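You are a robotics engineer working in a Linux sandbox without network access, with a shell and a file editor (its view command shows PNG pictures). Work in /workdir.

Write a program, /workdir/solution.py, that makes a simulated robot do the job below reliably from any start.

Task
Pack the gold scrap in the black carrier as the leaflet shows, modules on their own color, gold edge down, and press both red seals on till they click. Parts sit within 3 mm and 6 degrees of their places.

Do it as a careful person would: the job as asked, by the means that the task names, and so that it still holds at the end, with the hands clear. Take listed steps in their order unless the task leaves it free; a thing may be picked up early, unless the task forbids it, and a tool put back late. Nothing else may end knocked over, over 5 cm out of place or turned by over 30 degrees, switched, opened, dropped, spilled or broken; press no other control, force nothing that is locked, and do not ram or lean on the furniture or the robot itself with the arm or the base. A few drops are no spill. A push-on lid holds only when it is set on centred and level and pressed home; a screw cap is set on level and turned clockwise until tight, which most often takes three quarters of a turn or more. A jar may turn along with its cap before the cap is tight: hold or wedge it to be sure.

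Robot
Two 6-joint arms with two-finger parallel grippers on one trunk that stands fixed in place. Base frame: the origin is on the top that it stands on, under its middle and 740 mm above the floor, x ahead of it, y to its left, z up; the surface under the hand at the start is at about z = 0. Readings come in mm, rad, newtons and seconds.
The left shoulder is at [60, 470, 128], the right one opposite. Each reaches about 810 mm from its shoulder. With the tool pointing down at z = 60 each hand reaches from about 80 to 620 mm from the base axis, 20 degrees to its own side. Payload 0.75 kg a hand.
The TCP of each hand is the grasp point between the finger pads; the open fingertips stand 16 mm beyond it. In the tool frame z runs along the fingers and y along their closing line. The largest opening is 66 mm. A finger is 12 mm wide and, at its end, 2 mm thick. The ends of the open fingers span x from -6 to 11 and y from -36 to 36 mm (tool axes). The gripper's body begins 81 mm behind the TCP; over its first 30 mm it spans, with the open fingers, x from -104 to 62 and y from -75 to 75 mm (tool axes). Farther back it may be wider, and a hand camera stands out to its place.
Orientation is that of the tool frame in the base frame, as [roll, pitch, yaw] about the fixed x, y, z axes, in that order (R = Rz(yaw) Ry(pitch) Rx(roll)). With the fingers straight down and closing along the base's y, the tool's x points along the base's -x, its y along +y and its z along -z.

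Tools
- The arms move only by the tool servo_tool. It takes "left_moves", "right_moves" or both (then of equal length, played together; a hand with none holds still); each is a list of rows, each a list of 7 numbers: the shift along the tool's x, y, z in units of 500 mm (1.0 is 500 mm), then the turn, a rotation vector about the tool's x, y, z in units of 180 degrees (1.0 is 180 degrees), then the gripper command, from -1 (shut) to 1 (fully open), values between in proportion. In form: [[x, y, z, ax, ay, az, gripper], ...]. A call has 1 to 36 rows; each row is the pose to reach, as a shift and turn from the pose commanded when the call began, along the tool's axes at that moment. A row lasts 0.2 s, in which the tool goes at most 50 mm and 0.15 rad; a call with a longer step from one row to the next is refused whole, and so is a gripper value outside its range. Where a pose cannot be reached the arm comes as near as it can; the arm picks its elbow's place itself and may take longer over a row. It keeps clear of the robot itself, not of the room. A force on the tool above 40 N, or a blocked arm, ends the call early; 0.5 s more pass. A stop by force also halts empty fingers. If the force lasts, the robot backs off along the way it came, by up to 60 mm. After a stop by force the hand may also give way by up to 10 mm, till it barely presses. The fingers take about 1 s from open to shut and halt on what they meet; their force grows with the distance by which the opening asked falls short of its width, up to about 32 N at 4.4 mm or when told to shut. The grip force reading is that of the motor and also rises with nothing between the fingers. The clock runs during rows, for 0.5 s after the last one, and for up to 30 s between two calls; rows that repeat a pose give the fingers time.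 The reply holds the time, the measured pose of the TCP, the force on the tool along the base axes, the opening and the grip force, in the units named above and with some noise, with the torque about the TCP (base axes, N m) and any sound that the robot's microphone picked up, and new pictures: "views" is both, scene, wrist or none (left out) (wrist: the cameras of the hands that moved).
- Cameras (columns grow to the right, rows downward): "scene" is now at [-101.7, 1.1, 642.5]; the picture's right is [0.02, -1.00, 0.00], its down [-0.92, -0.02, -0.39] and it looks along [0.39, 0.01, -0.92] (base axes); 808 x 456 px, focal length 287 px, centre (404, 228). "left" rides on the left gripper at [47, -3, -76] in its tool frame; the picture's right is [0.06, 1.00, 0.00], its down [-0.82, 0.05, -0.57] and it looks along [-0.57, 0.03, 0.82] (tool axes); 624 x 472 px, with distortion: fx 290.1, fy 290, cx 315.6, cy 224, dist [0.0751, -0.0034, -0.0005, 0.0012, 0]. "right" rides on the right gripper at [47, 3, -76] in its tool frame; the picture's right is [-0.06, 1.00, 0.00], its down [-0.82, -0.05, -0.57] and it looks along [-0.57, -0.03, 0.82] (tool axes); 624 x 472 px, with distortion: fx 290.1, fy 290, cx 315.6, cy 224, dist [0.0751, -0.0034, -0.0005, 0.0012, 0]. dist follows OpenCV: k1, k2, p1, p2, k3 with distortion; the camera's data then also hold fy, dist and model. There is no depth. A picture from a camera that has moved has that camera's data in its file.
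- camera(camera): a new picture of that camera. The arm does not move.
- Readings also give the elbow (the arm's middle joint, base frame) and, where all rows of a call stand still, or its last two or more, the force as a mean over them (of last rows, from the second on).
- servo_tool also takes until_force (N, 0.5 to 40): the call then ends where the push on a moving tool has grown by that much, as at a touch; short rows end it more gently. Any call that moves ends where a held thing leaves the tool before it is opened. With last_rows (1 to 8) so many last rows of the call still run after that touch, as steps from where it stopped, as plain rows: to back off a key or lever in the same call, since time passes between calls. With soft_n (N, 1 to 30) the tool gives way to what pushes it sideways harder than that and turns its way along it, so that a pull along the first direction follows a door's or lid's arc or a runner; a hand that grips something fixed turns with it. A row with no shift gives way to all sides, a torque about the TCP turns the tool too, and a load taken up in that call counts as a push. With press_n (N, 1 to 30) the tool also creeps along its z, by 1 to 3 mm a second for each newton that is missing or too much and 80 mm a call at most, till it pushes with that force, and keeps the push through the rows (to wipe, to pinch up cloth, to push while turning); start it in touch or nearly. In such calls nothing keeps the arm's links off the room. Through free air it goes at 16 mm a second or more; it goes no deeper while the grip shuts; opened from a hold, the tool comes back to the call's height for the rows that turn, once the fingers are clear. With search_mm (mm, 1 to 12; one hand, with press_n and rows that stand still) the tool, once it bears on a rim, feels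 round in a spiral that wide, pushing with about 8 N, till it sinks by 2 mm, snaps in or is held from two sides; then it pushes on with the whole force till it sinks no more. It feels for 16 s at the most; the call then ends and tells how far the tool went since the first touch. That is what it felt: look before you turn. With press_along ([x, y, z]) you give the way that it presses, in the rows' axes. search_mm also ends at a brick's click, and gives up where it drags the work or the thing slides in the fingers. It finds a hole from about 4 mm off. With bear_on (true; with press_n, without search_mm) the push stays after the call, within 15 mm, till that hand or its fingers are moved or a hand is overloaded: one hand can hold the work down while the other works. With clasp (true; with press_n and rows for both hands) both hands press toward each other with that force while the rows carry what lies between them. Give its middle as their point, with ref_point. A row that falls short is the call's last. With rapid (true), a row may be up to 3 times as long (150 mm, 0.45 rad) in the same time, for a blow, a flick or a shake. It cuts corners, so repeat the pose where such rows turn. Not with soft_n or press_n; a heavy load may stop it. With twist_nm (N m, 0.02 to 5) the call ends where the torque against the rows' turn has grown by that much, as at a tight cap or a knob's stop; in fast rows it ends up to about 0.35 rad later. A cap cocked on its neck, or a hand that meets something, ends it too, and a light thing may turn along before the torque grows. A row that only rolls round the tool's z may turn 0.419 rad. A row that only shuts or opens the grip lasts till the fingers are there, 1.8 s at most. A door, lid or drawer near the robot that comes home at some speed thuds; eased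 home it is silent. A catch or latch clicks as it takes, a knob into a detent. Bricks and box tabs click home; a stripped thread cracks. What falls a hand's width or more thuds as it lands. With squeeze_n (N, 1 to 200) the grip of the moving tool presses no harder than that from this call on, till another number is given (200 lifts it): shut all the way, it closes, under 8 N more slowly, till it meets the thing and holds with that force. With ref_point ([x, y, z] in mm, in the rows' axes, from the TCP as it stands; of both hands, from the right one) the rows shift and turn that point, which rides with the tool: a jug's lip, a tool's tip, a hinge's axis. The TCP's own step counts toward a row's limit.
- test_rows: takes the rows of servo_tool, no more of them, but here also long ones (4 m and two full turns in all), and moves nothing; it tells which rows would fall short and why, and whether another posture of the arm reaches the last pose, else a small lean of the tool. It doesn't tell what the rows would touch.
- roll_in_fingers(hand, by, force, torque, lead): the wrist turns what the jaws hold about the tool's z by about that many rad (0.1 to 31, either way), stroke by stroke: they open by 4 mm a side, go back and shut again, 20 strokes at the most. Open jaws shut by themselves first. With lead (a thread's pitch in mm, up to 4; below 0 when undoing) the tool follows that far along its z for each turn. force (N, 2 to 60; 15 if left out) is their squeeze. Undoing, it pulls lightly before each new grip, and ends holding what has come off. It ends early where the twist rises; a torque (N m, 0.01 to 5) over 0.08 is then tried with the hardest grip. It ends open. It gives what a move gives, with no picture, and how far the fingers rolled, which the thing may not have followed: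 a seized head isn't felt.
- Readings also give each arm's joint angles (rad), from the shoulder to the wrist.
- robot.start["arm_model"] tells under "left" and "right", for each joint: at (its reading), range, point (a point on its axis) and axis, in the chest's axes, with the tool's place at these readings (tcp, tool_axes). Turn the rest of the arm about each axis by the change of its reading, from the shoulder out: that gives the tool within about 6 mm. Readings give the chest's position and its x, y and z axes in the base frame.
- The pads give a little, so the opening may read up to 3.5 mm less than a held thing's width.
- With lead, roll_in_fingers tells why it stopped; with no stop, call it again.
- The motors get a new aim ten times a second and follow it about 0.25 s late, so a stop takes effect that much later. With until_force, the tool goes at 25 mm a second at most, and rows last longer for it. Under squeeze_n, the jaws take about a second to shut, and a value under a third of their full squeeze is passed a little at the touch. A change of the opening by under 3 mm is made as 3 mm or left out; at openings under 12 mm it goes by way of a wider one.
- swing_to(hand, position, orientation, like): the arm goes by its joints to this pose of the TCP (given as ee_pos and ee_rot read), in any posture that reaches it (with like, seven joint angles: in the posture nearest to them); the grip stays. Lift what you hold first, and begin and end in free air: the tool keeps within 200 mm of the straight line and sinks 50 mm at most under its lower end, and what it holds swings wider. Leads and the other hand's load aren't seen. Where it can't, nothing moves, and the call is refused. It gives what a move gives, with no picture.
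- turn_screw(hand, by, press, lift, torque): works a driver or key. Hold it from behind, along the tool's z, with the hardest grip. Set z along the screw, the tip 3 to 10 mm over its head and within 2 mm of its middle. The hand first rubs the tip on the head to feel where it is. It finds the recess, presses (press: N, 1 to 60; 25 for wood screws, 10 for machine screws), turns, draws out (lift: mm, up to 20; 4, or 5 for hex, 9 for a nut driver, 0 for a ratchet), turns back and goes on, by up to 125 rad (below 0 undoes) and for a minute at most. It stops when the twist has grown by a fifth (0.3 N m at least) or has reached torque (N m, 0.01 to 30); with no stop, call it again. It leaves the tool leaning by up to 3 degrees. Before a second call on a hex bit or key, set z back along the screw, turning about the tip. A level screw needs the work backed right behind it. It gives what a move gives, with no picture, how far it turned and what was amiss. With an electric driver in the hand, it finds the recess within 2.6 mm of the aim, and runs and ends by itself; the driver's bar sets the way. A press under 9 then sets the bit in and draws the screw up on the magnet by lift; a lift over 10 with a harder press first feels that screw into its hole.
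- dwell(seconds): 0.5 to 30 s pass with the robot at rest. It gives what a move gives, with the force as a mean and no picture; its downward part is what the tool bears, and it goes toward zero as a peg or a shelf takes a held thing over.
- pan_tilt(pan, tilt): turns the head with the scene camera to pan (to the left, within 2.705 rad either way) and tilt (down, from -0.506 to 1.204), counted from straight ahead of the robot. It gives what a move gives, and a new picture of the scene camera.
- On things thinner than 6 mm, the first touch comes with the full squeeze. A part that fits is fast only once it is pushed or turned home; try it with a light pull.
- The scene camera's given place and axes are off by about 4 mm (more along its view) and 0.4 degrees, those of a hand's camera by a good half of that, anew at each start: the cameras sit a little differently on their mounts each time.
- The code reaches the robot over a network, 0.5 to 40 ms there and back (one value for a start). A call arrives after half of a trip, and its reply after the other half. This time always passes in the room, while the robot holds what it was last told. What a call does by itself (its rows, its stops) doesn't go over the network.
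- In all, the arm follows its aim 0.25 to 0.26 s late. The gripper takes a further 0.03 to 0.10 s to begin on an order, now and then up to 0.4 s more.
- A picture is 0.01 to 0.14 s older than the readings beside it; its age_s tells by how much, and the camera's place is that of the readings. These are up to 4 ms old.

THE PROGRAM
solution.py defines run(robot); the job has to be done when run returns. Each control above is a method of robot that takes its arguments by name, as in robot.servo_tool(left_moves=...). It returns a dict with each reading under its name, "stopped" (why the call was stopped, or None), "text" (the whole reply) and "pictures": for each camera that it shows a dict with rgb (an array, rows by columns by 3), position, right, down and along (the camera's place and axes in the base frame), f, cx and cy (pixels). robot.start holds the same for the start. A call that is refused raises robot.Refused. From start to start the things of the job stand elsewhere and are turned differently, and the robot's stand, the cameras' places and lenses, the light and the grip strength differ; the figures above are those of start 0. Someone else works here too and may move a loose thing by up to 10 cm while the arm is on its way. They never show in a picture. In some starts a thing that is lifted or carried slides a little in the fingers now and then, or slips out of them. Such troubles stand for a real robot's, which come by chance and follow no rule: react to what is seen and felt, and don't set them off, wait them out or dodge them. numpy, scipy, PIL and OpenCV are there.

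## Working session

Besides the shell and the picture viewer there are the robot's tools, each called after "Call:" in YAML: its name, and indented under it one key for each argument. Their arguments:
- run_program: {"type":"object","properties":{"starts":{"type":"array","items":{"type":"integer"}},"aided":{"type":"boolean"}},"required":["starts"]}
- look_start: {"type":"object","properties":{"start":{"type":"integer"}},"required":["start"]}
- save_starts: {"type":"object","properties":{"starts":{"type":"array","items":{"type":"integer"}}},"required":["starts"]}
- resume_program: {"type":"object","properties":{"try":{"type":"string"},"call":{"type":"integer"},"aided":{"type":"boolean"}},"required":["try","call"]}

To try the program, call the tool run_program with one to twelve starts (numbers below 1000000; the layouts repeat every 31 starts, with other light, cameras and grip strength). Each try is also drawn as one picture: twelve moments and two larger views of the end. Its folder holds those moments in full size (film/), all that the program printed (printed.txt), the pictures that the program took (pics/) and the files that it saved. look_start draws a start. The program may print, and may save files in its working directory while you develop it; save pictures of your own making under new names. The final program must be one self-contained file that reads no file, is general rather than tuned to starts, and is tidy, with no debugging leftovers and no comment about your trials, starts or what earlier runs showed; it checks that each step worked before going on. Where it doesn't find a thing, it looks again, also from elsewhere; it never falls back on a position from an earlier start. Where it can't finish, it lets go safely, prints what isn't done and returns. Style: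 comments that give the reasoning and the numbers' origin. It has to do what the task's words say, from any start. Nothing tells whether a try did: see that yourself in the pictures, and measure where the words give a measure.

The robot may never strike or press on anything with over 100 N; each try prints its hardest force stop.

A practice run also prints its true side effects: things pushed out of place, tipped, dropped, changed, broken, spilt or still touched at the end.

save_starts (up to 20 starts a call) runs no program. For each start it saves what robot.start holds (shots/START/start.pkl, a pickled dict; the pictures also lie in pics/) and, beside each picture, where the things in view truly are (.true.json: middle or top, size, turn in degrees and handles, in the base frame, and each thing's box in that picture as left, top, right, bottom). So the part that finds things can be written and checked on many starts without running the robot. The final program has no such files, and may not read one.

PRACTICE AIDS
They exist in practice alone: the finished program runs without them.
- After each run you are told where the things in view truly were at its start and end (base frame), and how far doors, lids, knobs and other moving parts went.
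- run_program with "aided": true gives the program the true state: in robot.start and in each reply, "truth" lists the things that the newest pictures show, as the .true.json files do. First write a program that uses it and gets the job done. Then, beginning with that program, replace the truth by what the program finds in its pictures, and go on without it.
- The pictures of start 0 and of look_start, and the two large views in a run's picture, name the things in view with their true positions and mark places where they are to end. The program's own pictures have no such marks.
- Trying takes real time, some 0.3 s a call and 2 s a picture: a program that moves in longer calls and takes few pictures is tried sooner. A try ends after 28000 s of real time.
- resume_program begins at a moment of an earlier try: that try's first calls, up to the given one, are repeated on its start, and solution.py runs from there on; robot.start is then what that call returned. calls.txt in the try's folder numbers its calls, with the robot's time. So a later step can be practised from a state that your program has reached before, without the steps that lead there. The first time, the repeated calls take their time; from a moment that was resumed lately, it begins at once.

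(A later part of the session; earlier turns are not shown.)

View /workdir/v/m0.png

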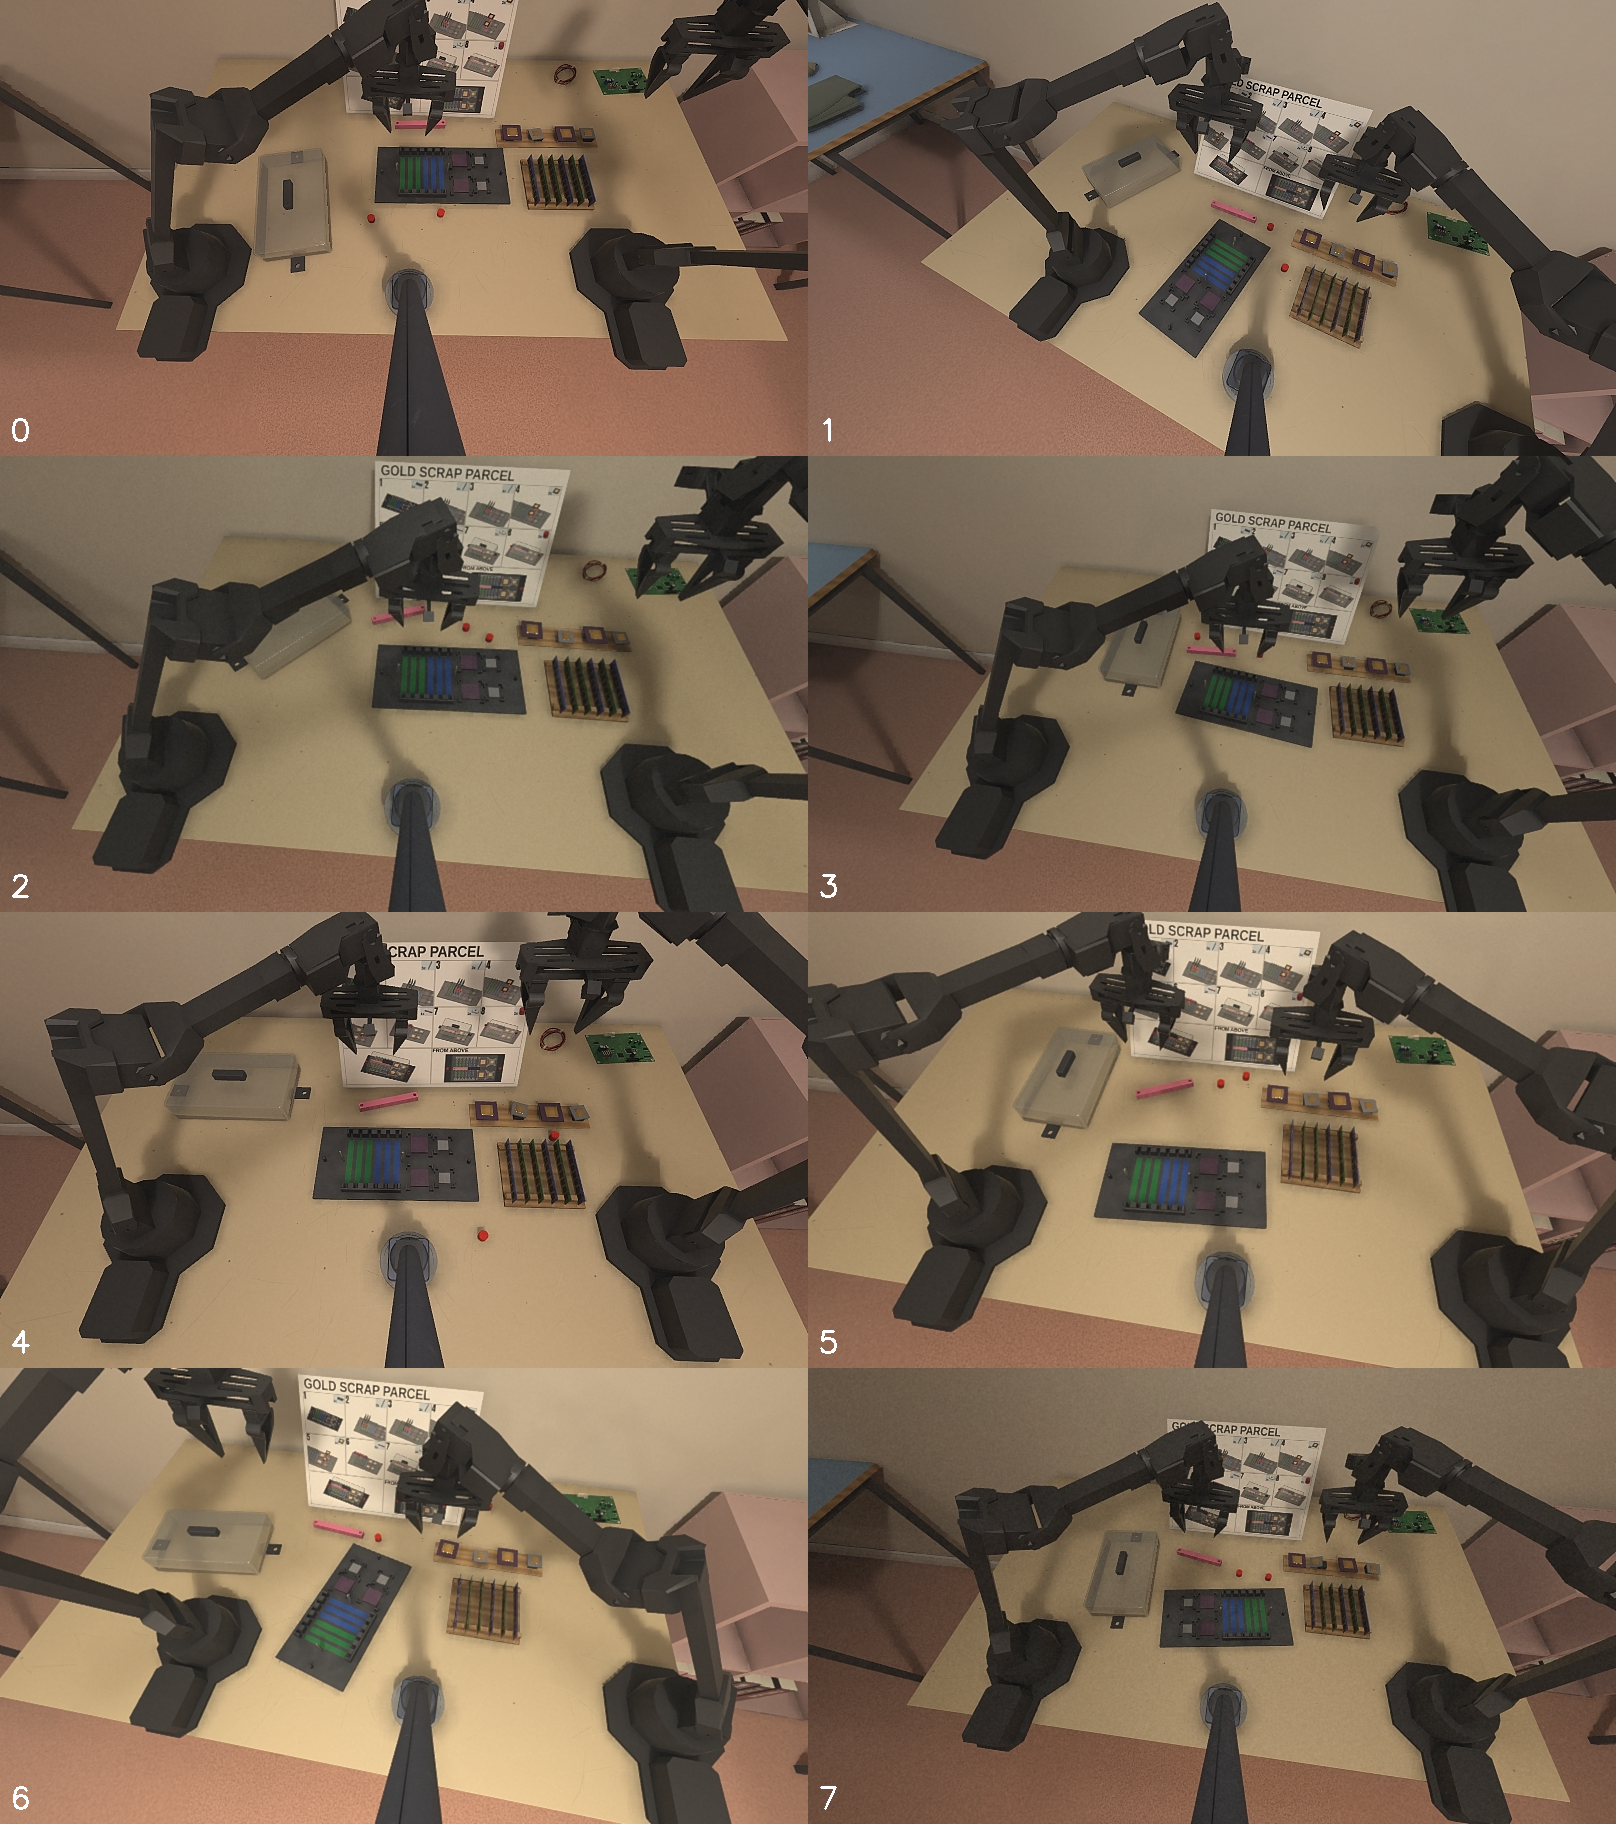

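```bash
cd /workdir; mkdir -p dev; cat > dev/base.py <<'EOF'
import numpy as np, cv2, pickle, time
from scipy.spatial.transform import Rotation as Rot
DOWN=np.diag([-1.,1,-1])
def Rz(a): return Rot.from_euler('z',a).as_matrix()
def Ry(a): return Rot.from_euler('y',a).as_matrix()
def Rx(a): return Rot.from_euler('x',a).as_matrix()
class Arm:
    def __init__(s,robot,side):
        s.r=robot; s.side=side; s.last=robot.start
        s.p,s.R=s.meas(); s.g=1.
    def meas(s):
        return np.array(s.last[s.side+'_ee_pos'],float),Rot.from_euler('xyz',s.last[s.side+'_ee_rot']).as_matrix()
    def go(s,p=None,R=None,g=None,step=40,hold=0,verbose=False,**kw):
        p=s.p if p is None else np.array(p,float); R=s.R if R is None else R
        if g is not None: s.g=g
        while True:
            d=s.R.T@(p-s.p); w=Rot.from_matrix(s.R.T@R).as_rotvec()
            n=int(max(1,np.ceil(np.linalg.norm(d)/step),np.ceil(np.linalg.norm(w)/0.14)))
            m=min(n,36-hold)
            rows=[[*(d*k/n/500),*(w*k/n/np.pi),s.g] for k in range(1,m+1)]
            rows+=[rows[-1]]*hold
            s.last=s.r.servo_tool(**{s.side+'_moves':[[float(x) for x in r] for r in rows]},**kw)
            s.p=s.p+s.R@(d*m/n); s.R=s.R@Rot.from_rotvec(w*m/n).as_matrix()
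            if verbose or s.last['stopped']: print(s.last['text'])
            if m==n or s.last['stopped']: break
        mp,mR=s.meas()
        print(s.side,'t',s.last['time'],'cmd',s.p.round(1),'err',(mp-s.p).round(1),'rot',np.degrees(Rot.from_matrix(mR@s.R.T).as_rotvec()).round(2),'F',s.last[s.side+'_force'],'w',s.last[s.side+'_width'],s.last[s.side+'_grasp_force'])
        return s.last
LOG=[]
def snap(robot,cam,name,extra=None):
    r=robot.camera(camera=cam)
    LOG.append((name,cam,r,extra))
    cv2.imwrite(name+'.png',r['pictures'][cam]['rgb'][:,:,::-1])
    pickle.dump(LOG,open('log.pkl','wb'))
    return r
EOF
cat dev/base.py > solution.py; cat >> solution.py <<'EOF'
def run(robot):
    print(robot.start.keys())
    L=Arm(robot,'left'); Rr=Arm(robot,'right')
    L.go([330,-30,260],Ry(-0.45)@DOWN,verbose=True)
    r=snap(robot,'left','leaf_all'); print(r['text'], r.keys())
    for i,(x,y,z) in enumerate([(480,100,215),(480,0,215),(480,-100,215),(480,-170,215),(450,-150,140),(450,-50,140),(450,70,140),(430,70,85),(430,-120,85)]):
        L.go([x,y,z],Ry(-0.55)@DOWN)
        snap(robot,'left',f'leaf{i}')
    L.go([380,0,200],DOWN)
    for i,(x,y,z) in enumerate([(330,0,120),(330,-80,120),(330,-150,100),(380,-30,80),(380,-150,60),(280,-30,80),(500,-26,70),(240,93,60),(240,278,160),(100,278,130),(380,278,130)]):
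        if i==6: x=470
        if i==8: L.go([240,93,160],DOWN)
        L.go([x,y,z],DOWN)
        snap(robot,'left',f'look{i}')
    L.go([300,350,250],DOWN)
    for i,(x,y,z) in enumerate([(330,-370,150),(330,-370,80),(460,-300,70),(460,-440,70)]):
        Rr.go([x,y,z],DOWN)
        snap(robot,'right',f'r{i}')
    Rr.go([330,-370,100],Rz(np.pi/2)@DOWN)
    snap(robot,'right',f'r4')
    Rr.go([290,-290,100],Rz(np.pi/2)@DOWN)
    snap(robot,'right',f'r5')
    Rr.go([330,-470,250],DOWN)
    snap(robot,'scene',f's')
EOF
```

```text
(no output)
```

Call:
run_program:
  starts: [0]
  aided: true

```text
start 0: the program ran to its end; ended at 45 s after 59 calls; force stops 1, the hardest at 49 N; side effects: none; picture: runs/003_start0/film.png
truly, at the start (base frame, mm): shipping carrier middle [310.0, -80.0, 26.0], turned -90.0 degrees; memory module middle [285.0, -331.0, 23.0], turned -90.0 degrees; memory module middle [285.0, -409.0, 23.0], turned -90.0 degrees; memory module middle [285.0, -357.0, 23.0], turned -90.0 degrees; memory module middle [285.0, -435.0, 23.0], turned -90.0 degrees; memory module middle [285.0, -305.0, 23.0], turned -90.0 degrees; memory module middle [285.0, -383.0, 23.0], turned -90.0 degrees; large ceramic chip middle [434.0, -272.0, 20.0], turned -92.0 degrees; large ceramic chip middle [430.0, -415.0, 20.0], turned -90.0 degrees; small ceramic chip middle [429.0, -336.0, 20.0], turned -79.0 degrees; small ceramic chip middle [432.0, -473.0, 20.0], turned -91.0 degrees; keeper bar middle [470.0, -26.0, 8.0], turned -88.0 degrees; carrier lid middle [213.0, 278.0, 37.0], turned -171.0 degrees; press seal middle [181.0, 93.0, 9.0], turned -101.0 degrees; press seal middle [198.0, -75.0, 9.0], turned 100.0 degrees; packing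 leaflet middle [603.0, -30.0, 133.0], turned -92.0 degrees
truly, at the end (base frame, mm): shipping carrier middle [316.0, -121.0, 26.0], turned -91.0 degrees; memory module middle [285.0, -331.0, 23.0], turned -90.0 degrees; memory module middle [285.0, -409.0, 23.0], turned -90.0 degrees; memory module middle [285.0, -357.0, 23.0], turned -90.0 degrees; memory module middle [285.0, -435.0, 23.0], turned -90.0 degrees; memory module middle [285.0, -305.0, 23.0], turned -90.0 degrees; memory module middle [285.0, -383.0, 23.0], turned -90.0 degrees; large ceramic chip middle [434.0, -272.0, 20.0], turned -92.0 degrees; large ceramic chip middle [430.0, -415.0, 20.0], turned -90.0 degrees; small ceramic chip middle [429.0, -336.0, 20.0], turned -79.0 degrees; small ceramic chip middle [432.0, -473.0, 20.0], turned -91.0 degrees; keeper bar middle [470.0, -26.0, 8.0], turned -88.0 degrees; carrier lid middle [91.0, 280.0, 37.0], turned -161.0 degrees; press seal middle [181.0, 93.0, 9.0], turned -101.0 degrees; press seal middle [198.0, -75.0, 9.0], turned 100.0 degrees; hank of wire middle [671.0, -469.0, 6.0], turned -43.0 degrees
  70.] err [-73.5 177.  -47.3] rot [-0.04 13.18  0.09] F [-2.4, 1.9, 0.1] w 66.1 0.0
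time: 25.1
left_ee_pos: [254.6, 221.6, 76.0]
left_ee_rot: [-3.018, -0.101, 3.13]
left_force: [1.6, -0.5, -1.0]
left_moment: [-0.14, -0.05, -0.01]
left_width: 65.8
left_grasp_force: 0.0
left_joint angles: [0.806, -0.017, 0.0, 2.135, 0.187, 1.016, 0.702]
left_elbow: [97.0, 431.1, 428.9]
right_ee_pos: [315.9, -448.3, 268.3]
right_ee_rot: [-3.138, -0.014, -3.14]
right_force: [0.4, 0.2, 1.1]
right_moment: [0.02, 0.0, -0.01]
right_width: 66.1
right_grasp_force: 0.1
right_joint angles: [0.086, -0.321, 0.0, 1.77, -0.002, 1.709, 0.084]
right_elbow: [21.9, -473.0, 432.0]
left joints allow a turn about the tool's z of: [3.665, -2.269]
chest position: [0.1, 0.0, 127.9]
chest axes: [[1.0, 0.0, 0.0], [0.0, 1.0, 0.0], [0.0, 0.0, 1.0]]
head pan, tilt: [0.017, 1.175]
stops so far: 1, the hardest at 49 N
stopped in row 7 (left hand): the force on the tool passed its limit at 49 N (the readings are from after the stop); the commanded pose is now the measured one
left t 25.1 cmd [240.  93.  60.] err [ 14.6 128.6  16. ] rot [-7.04  5.82 -0.31] F [1.6, -0.5, -1.0] w 65.8 0.0
left t 26.3 cmd [240.  93. 160.] err [ 25.  140.6   5.5] rot [-5.8   7.33 -0.8 ] F [-1.0, -0.3, -1.8] w 66.1 0.0
left t 27.8 cmd [240. 278. 160.] err [ 27.1 135.8  -8.9] rot [-6.87  6.45 -0.22] F [2.2, 0.1, -0.2] w 66.1 0.1
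left t 29.2 cmd [100. 278. 130.] err [ 27.1 137.5   7.5] rot [-6.8   5.78 -0.55] F [0.4, 1.5, 1.2] w 66.1 0.1
left t 31.4 cmd [380. 278. 130.] err [ 17.  131.3 -23.5] rot [-6.85  6.91 -0.36] F [-2.3, -0.9, -0.7] w 66.1 0.1
left t 33.0 cmd [300. 350. 250.] err [ 36.5 144.1 -28.6] rot [-7.25  7.66 -0.23] F [-0.2, -1.0, -1.0] w 66.1 0.1
right t 34.3 cmd [ 330. -370.  150.] err [ 0.9 -2.1  4.5] rot [ 0.09 -0.69  0.21] F [0.5, -0.2, 0.5] w 66.1 0.0
right t 35.3 cmd [ 330. -370.   80.] err [ 1.9 -1.3  5.4] rot [ 0.09 -0.69  0.09] F [1.4, 0.4, 1.1] w 66.1 0.1
right t 36.6 cmd [ 460. -300.   70.] err [-2.7 -3.6  1.5] rot [-0.32  0.23  0.21] F [-2.7, -1.1, -1.3] w 66.1 0.2
right t 38.0 cmd [ 460. -440.   70.] err [ 1.   1.4 -2.1] rot [ 0.03  0.74 -0.09] F [3.2, 0.4, -0.5] w 66.1 0.0
right t 41.0 cmd [ 330. -370.  100.] err [ 3.9 -3.6 -2.3] rot [-0.17  0.04 -0.81] F [3.8, 0.1, -0.1] w 66.1 0.0
right t 42.2 cmd [ 290. -290.  100.] err [-1.8 -5.9 -2.5] rot [-0.57  0.21  0.1 ] F [-1.0, -1.6, -0.3] w 66.1 0.0
right t 45.2 cmd [ 330. -470.  250.] err [-2.4 -0.4 -1.3] rot [0.09 0.   0.78] F [-1.5, 0.6, -2.5] w 66.1 0.1
```

```bash
cd /workdir/runs/003_start0; ls . pics film; head -c 9000 printed.txt; cat calls.txt | head -30
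```

```text
.:
calls.txt
film
film.png
leaf0.png
leaf1.png
leaf2.png
leaf3.png
leaf4.png
leaf5.png
leaf6.png
leaf7.png
leaf8.png
leaf_all.png
log.pkl
look0.png
look1.png
look10.png
look2.png
look3.png
look4.png
look5.png
look6.png
look7.png
look8.png
look9.png
pics
printed.txt
r0.png
r1.png
r2.png
r3.png
r4.png
r5.png
s.png
solution.py

film:
00_0s.png
01_6s.png
02_11s.png
03_16s.png
04_22s.png
05_28s.png
06_28s.png
07_33s.png
08_38s.png
09_45s.png
10_45s.png
11_45s.png

pics:
000_left.json
000_left.png
000_right.json
000_right.png
000_scene.json
000_scene.png
002_left.json
002_left.png
004_left.json
004_left.png
006_left.json
006_left.png
009_left.json
009_left.png
011_left.json
011_left.png
013_left.json
013_left.png
015_left.json
015_left.png
017_left.json
017_left.png
020_left.json
020_left.png
022_left.json
022_left.png
025_left.json
025_left.png
028_left.json
028_left.png
030_left.json
030_left.png
032_left.json
032_left.png
034_left.json
034_left.png
037_left.json
037_left.png
039_left.json
039_left.png
041_left.json
041_left.png
045_left.json
045_left.png
047_left.json
047_left.png
049_left.json
049_left.png
053_right.json
053_right.png
055_right.json
055_right.png
057_right.json
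057_right.png
060_right.json
060_right.png
062_right.json
062_right.png
064_right.json
064_right.png
067_scene.json
067_scene.png
dict_keys(['stopped', 'text', 'time', 'left_ee_pos', 'left_ee_rot', 'left_force', 'left_moment', 'left_width', 'left_grasp_force', 'left_joint angles', 'left_elbow', 'right_ee_pos', 'right_ee_rot', 'right_force', 'right_moment', 'right_width', 'right_grasp_force', 'right_joint angles', 'right_elbow', 'chest position', 'chest axes', 'head pan, tilt', 'truth', 'pictures', 'arm_model'])
time: 1.4
left_ee_pos: [310.3, -11.1, 235.4]
left_ee_rot: [3.135, 0.227, -3.138]
left_force: [-0.9, 1.3, 0.0]
left_moment: [-0.03, 0.02, 0.02]
left_width: 66.1
left_grasp_force: 0.0
left_joint angles: [1.169, 0.824, 0.0, 0.253, -0.229, 1.972, 1.073]
left_elbow: [162.0, 229.9, 287.9]
left hand out of reach, approached as far as the arm can: row 3 (row 3: the arm is stretched; short by 18.0 mm and 0.105 rad)
right_ee_pos: [316.0, -448.2, 268.6]
right_ee_rot: [-3.138, -0.014, -3.14]
right_force: [0.2, -0.4, 0.4]
right_moment: [0.0, 0.03, -0.02]
right_width: 66.1
right_grasp_force: 0.0
right_joint angles: [0.086, -0.321, 0.0, 1.768, -0.002, 1.709, 0.084]
right_elbow: [21.9, -473.0, 432.0]
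left joints allow a turn about the tool's z of: [4.014, -1.92]
chest position: [0.1, 0.0, 127.9]
chest axes: [[1.0, 0.0, 0.0], [0.0, 1.0, 0.0], [0.0, 0.0, 1.0]]
head pan, tilt: [0.017, 1.175]
left t 1.4 cmd [330. -30. 260.] err [-19.7  18.9 -24.6] rot [ 0.33 12.78  0.33] F [-0.9, 1.3, 0.0] w 66.1 0.0
taken dict_keys(['stopped', 'text', 'taken', 'truth', 'pictures'])
left t 3.5 cmd [480. 100. 215.] err [-34.7  18.8 -63.2] rot [ 0.63 13.81  0.51] F [2.4, -4.4, 1.0] w 66.1 0.0
left t 4.6 cmd [480.  -0. 215.] err [-37.7  19.2 -54.8] rot [ 0.53 13.29 -0.51] F [-3.7, 4.6, -2.1] w 66.1 0.0
left t 5.5 cmd [ 480. -100.  215.] err [-35.4 108.8 -55. ] rot [ 0.2  13.12  0.43] F [-2.1, 2.1, -1.1] w 66.1 0.0
left t 6.3 cmd [ 480. -170.  215.] err [-35.3 178.7 -55.1] rot [ 0.2  13.12  0.43] F [-1.7, 2.8, -0.4] w 66.1 0.1
left t 7.6 cmd [ 450. -150.  140.] err [-51.3 177.6 -58. ] rot [ 1.25 13.63 -0.06] F [3.0, -4.8, -0.2] w 66.1 0.1
left t 8.8 cmd [450. -50. 140.] err [-51.8 176.2 -52.5] rot [ 0.55 13.41  0.28] F [2.0, -2.7, 0.5] w 66.1 0.0
left t 9.9 cmd [450.  70. 140.] err [-52.9 173.7 -48.2] rot [ 0.29 13.29  0.17] F [1.6, -1.5, 0.2] w 66.1 0.1
left t 10.9 cmd [430.  70.  85.] err [-61.4 175.2 -36. ] rot [-0.52 12.6  -0.03] F [0.2, 0.4, 1.5] w 66.1 0.0
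left t 12.5 cmd [ 430. -120.   85.] err [-65.4 180.3 -43.2] rot [ 0.62 12.77 -0.35] F [-1.6, 4.8, 1.0] w 65.8 0.0
left t 14.2 cmd [380.   0. 200.] err [-38.8 178.5 -44.3] rot [ 0.87 13.47  0.1 ] F [0.4, -0.6, -1.4] w 66.1 0.1
left t 15.3 cmd [330.   0. 120.] err [-51.2 175.9 -23.7] rot [ 0.37 12.89 -0.53] F [1.9, -1.8, -0.8] w 66.1 0.0
left t 16.5 cmd [330. -80. 120.] err [-52.9 182.5 -17.8] rot [ 0.14 12.49 -0.5 ] F [-1.4, 2.4, 0.1] w 66.1 0.0
left t 17.4 cmd [ 330. -150.  100.] err [-57.9 182.3 -19.1] rot [ 0.37 12.49 -0.53] F [-2.7, 4.4, -0.9] w 66.1 0.0
left t 18.8 cmd [380. -30.  80.] err [-62.7 178.3 -35.7] rot [ 0.47 13.52  0.15] F [2.0, -2.8, -0.9] w 66.1 0.0
left t 20.2 cmd [ 380. -150.   60.] err [-54.2 193.3 -24.7] rot [ 0.89 12.84  0.89] F [-3.5, 12.1, 6.8] w 64.4 0.1
left t 21.6 cmd [280. -30.  80.] err [-58.3 173.  -12.4] rot [ 0.48 12.89  0.04] F [2.1, -1.6, -0.7] w 66.1 0.0
left t 23.1 cmd [470. -26.  70.] err [-73.5 177.  -47.3] rot [-0.04 13.18  0.09] F [-2.4, 1.9, 0.1] w 66.1 0.0
time: 25.1
left_ee_pos: [254.6, 221.6, 76.0]
left_ee_rot: [-3.018, -0.101, 3.13]
left_force: [1.6, -0.5, -1.0]
left_moment: [-0.14, -0.05, -0.01]
left_width: 65.8
left_grasp_force: 0.0
left_joint angles: [0.806, -0.017, 0.0, 2.135, 0.187, 1.016, 0.702]
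left_elbow: [97.0, 431.1, 428.9]
right_ee_pos: [315.9, -448.3, 268.3]
right_ee_rot: [-3.138, -0.014, -3.14]
right_force: [0.4, 0.2, 1.1]
right_moment: [0.02, 0.0, -0.01]
right_width: 66.1
right_grasp_force: 0.1
right_joint angles: [0.086, -0.321, 0.0, 1.77, -0.002, 1.709, 0.084]
right_elbow: [21.9, -473.0, 432.0]
left joints allow a turn about the tool's z of: [3.665, -2.269]
chest position: [0.1, 0.0, 127.9]
chest axes: [[1.0, 0.0, 0.0], [0.0, 1.0, 0.0], [0.0, 0.0, 1.0]]
head pan, tilt: [0.017, 1.175]
stops so far: 1, the hardest at 49 N
stopped in row 7 (left hand): the force on the tool passed its limit at 49 N (the readings are from after the stop); the commanded pose is now the measured one
left t 25.1 cmd [240.  93.  60.] err [ 14.6 128.6  16. ] rot [-7.04  5.82 -0.31] F [1.6, -0.5, -1.0] w 65.8 0.0
left t 26.3 cmd [240.  93. 160.] err [ 25.  140.6   5.5] rot [-5.8   7.33 -0.8 ] F [-1.0, -0.3, -1.8] w 66.1 0.0
left t 27.8 cmd [240. 278. 160.] err [ 27.1 135.8  -8.9] rot [-6.87  6.45 -0.22] F [2.2, 0.1, -0.2] w 66.1 0.1
left t 29.2 cmd [100. 278. 130.] err [ 27.1 137.5   7.5] rot [-6.8   5.78 -0.55] F [0.4, 1.5, 1.2] w 66.1 0.1
left t 31.4 cmd [380. 278. 130.] err [ 17.  131.3 -23.5] rot [-6.85  6.91 -0.36] F [-2.3, -0.9, -0.7] w 66.1 0.1
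left t 33.0 cmd [300. 350. 250.] err [ 36.5 144.1 -28.6] rot [-7.25  7.66 -0.23] F [-0.2, -1.0, -1.0] w 66.1 0.1
right t 34.3 cmd [ 330. -370.  150.] err [ 0.9 -2.1  4.5] rot [ 0.09 -0.69  0.21] F [0.5, -0.2, 0.5] w 66.1 0.0
right t 35.3 cmd [ 330. -370.   80.] err [ 1.9 -1.3  5.4] rot [ 0.09 -0.69  0.09] F [1.4, 0.4, 1.1] w 66.1 0.1
right t 36.6 cmd [ 460. -300.   70.] err [-2.7 -3.6  1.5] rot [-0.32  0.23  0.21] F [-2.7, -1.1, -1.3] w 66.1 0.2
right t 38.0 cmd [ 460. -440.   70.] err [ 1.   1.4 -2.1] rot [ 0.03  0.74 -0.09] F [3.2, 0.4, -0.5] w 66.1 0.0
right t 41.0 cmd [ 330. -370.  100.] err [ 3.9 -3.6 -2.3] rot [-0.17  0.04 -0.81] F [3.8, 0.1, -0.1] w 66.1 0.0
right t 42.2 cmd [ 290. -290.  100.] err [-1.8 -5.9 -2.5] rot [-0.57  0.21  0.1 ] F [-1.0, -1.6, -0.3] w 66.1 0.0
right t 45.2 cmd [ 330. -470.  250.] err [-2.4 -0.4 -1.3] rot [0.09 0.   0.78] F [-1.5, 0.6, -2.5] w 66.1 0.1
1 1.4 s servo_tool
2 1.5 s camera
3 3.5 s servo_tool
4 3.5 s camera
5 4.6 s servo_tool
6 4.7 s camera
7 5.5 s servo_tool
8 5.5 s camera
9 6.3 s servo_tool
10 6.3 s camera
11 7.6 s servo_tool
12 7.6 s camera
13 8.8 s servo_tool
14 8.8 s camera
15 9.9 s servo_tool
16 10.0 s camera
17 10.9 s servo_tool
18 10.9 s camera
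19 12.5 s servo_tool
20 12.5 s camera
21 14.2 s servo_tool
22 15.3 s servo_tool
23 15.3 s camera
24 16.5 s servo_tool
25 16.5 s camera
26 17.4 s servo_tool
27 17.5 s camera
28 18.8 s servo_tool
29 18.8 s camera
30 20.2 s servo_tool
```

View /workdir/runs/003_start0/film.png

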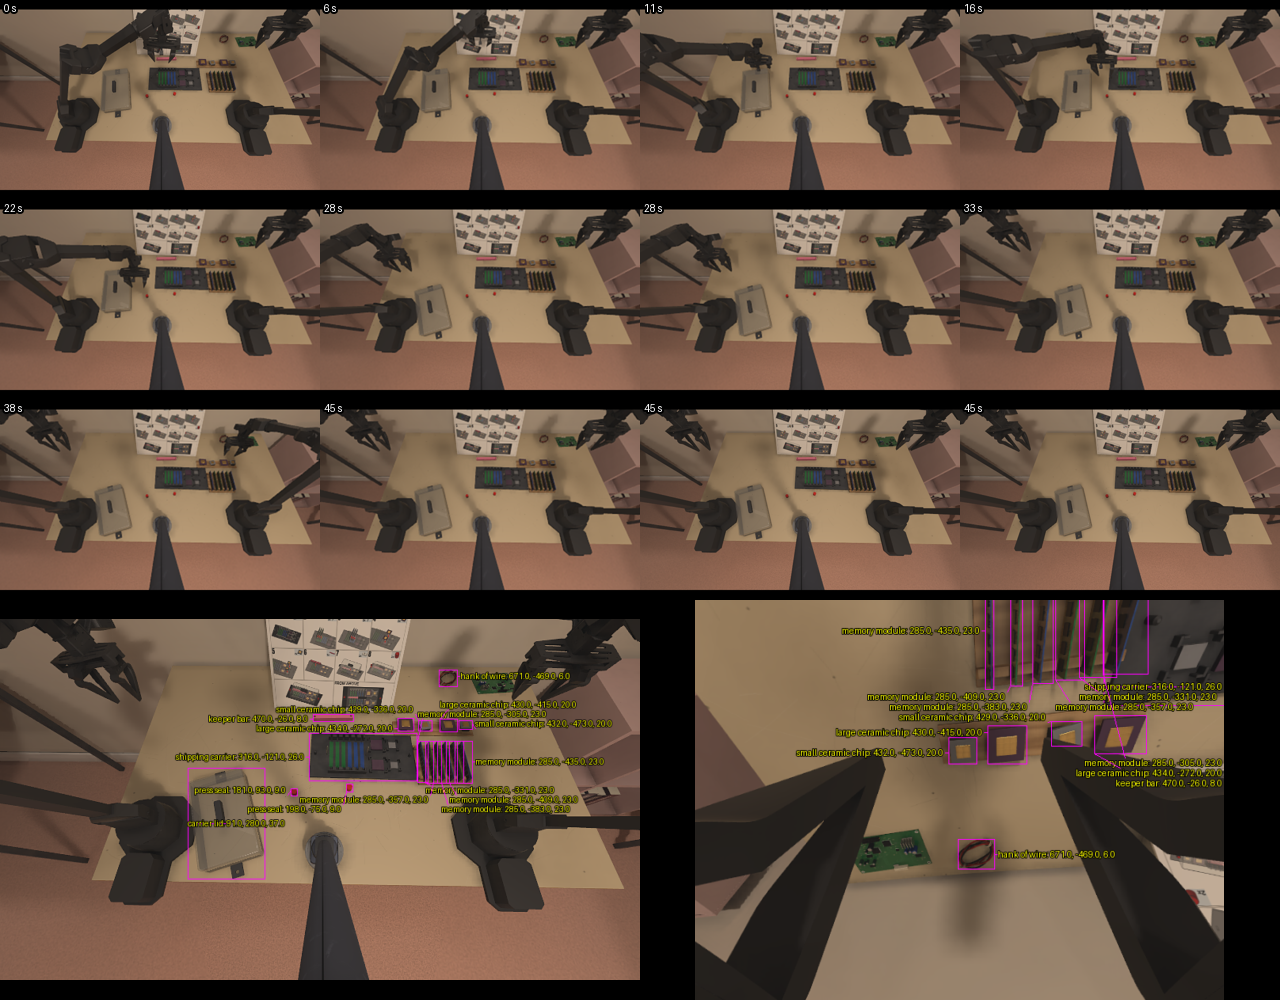

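```bash
cd /workdir/runs/003_start0; python3 -c "
import cv2,numpy as np
n=['leaf_all','leaf0','leaf1','leaf2','leaf4','leaf8']
ims=[cv2.imread(x+'.png')[::-1,::-1] for x in n]
cv2.imwrite('/workdir/v/a.png',np.vstack([np.hstack(ims[:3]),np.hstack(ims[3:])]))
"
```

```text
(no output)
```

View /workdir/v/a.png

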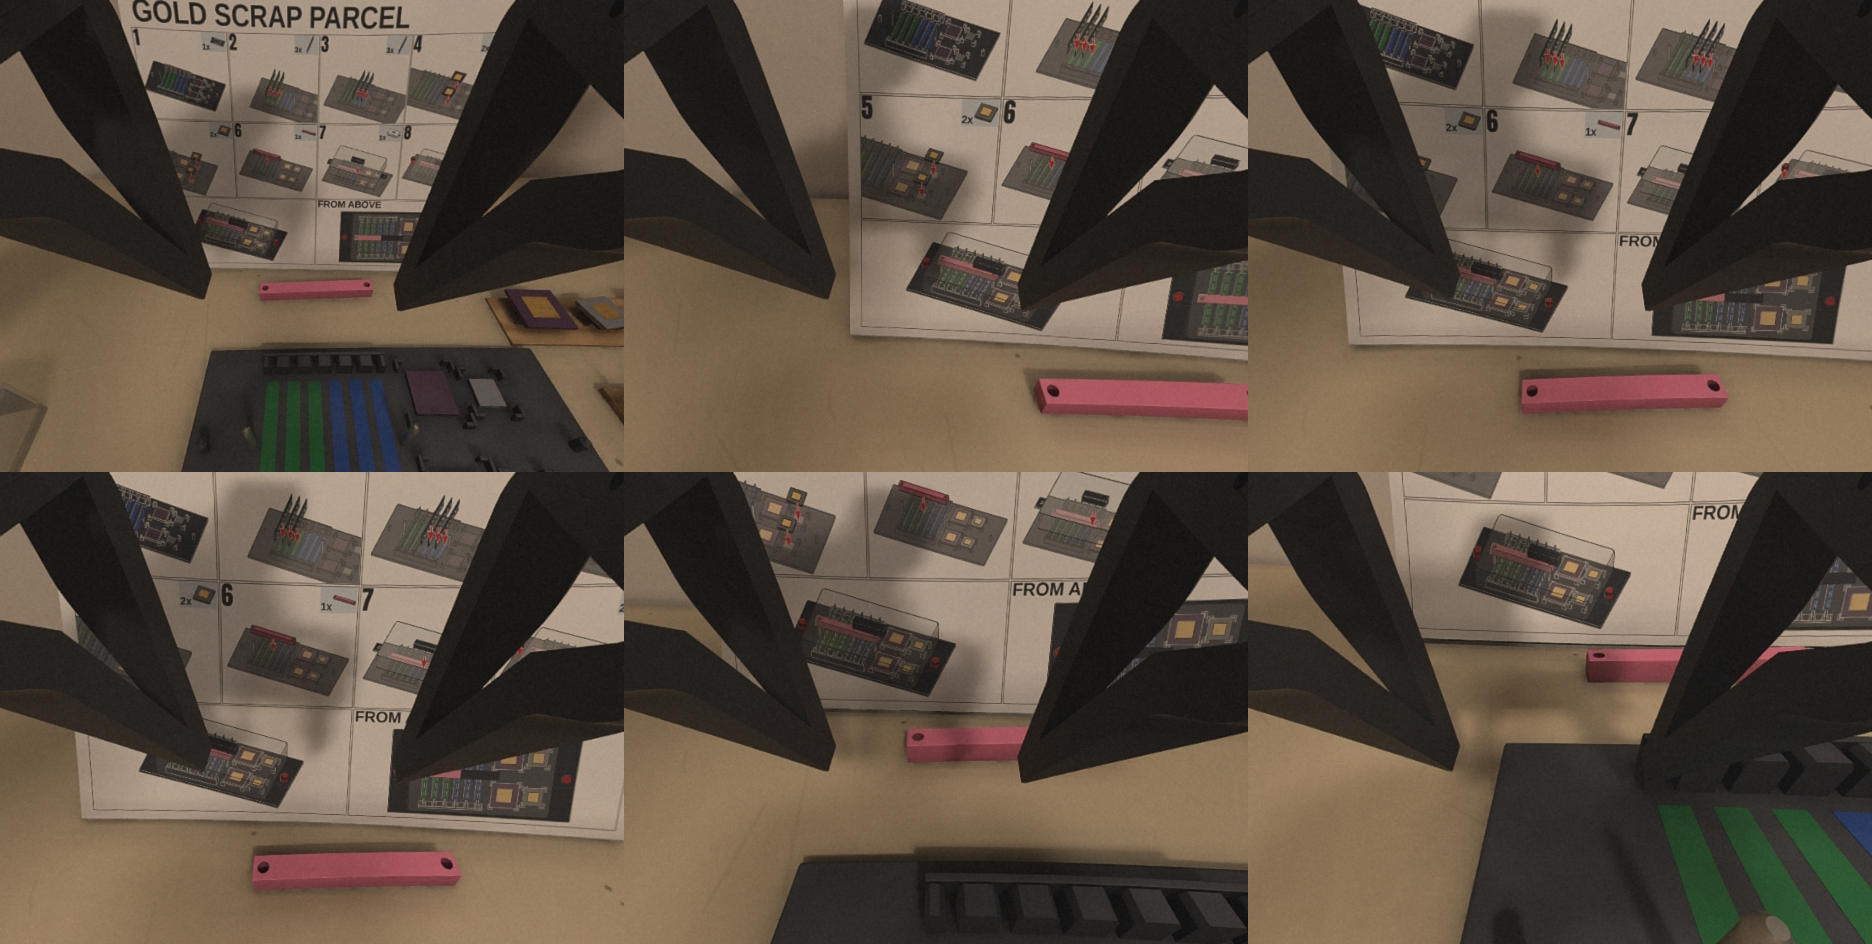

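```bash
cd /workdir/runs/003_start0; python3 -c "
import cv2,numpy as np
def g(im): return (255*(im/255.)**0.65).astype('uint8')
n=['r0','r1','r2','r3','r4','r5']
ims=[g(cv2.imread(x+'.png')[::-1,::-1]) for x in n]
cv2.imwrite('/workdir/v/a.png',np.vstack([np.hstack(ims[:3]),np.hstack(ims[3:])]))
n=['look0','look1','look2','look3','look4','look7']
ims=[g(cv2.imread(x+'.png')[::-1,::-1]) for x in n]
cv2.imwrite('/workdir/v/b.png',np.vstack([np.hstack(ims[:3]),np.hstack(ims[3:])]))
"
```

```text
(no output)
```

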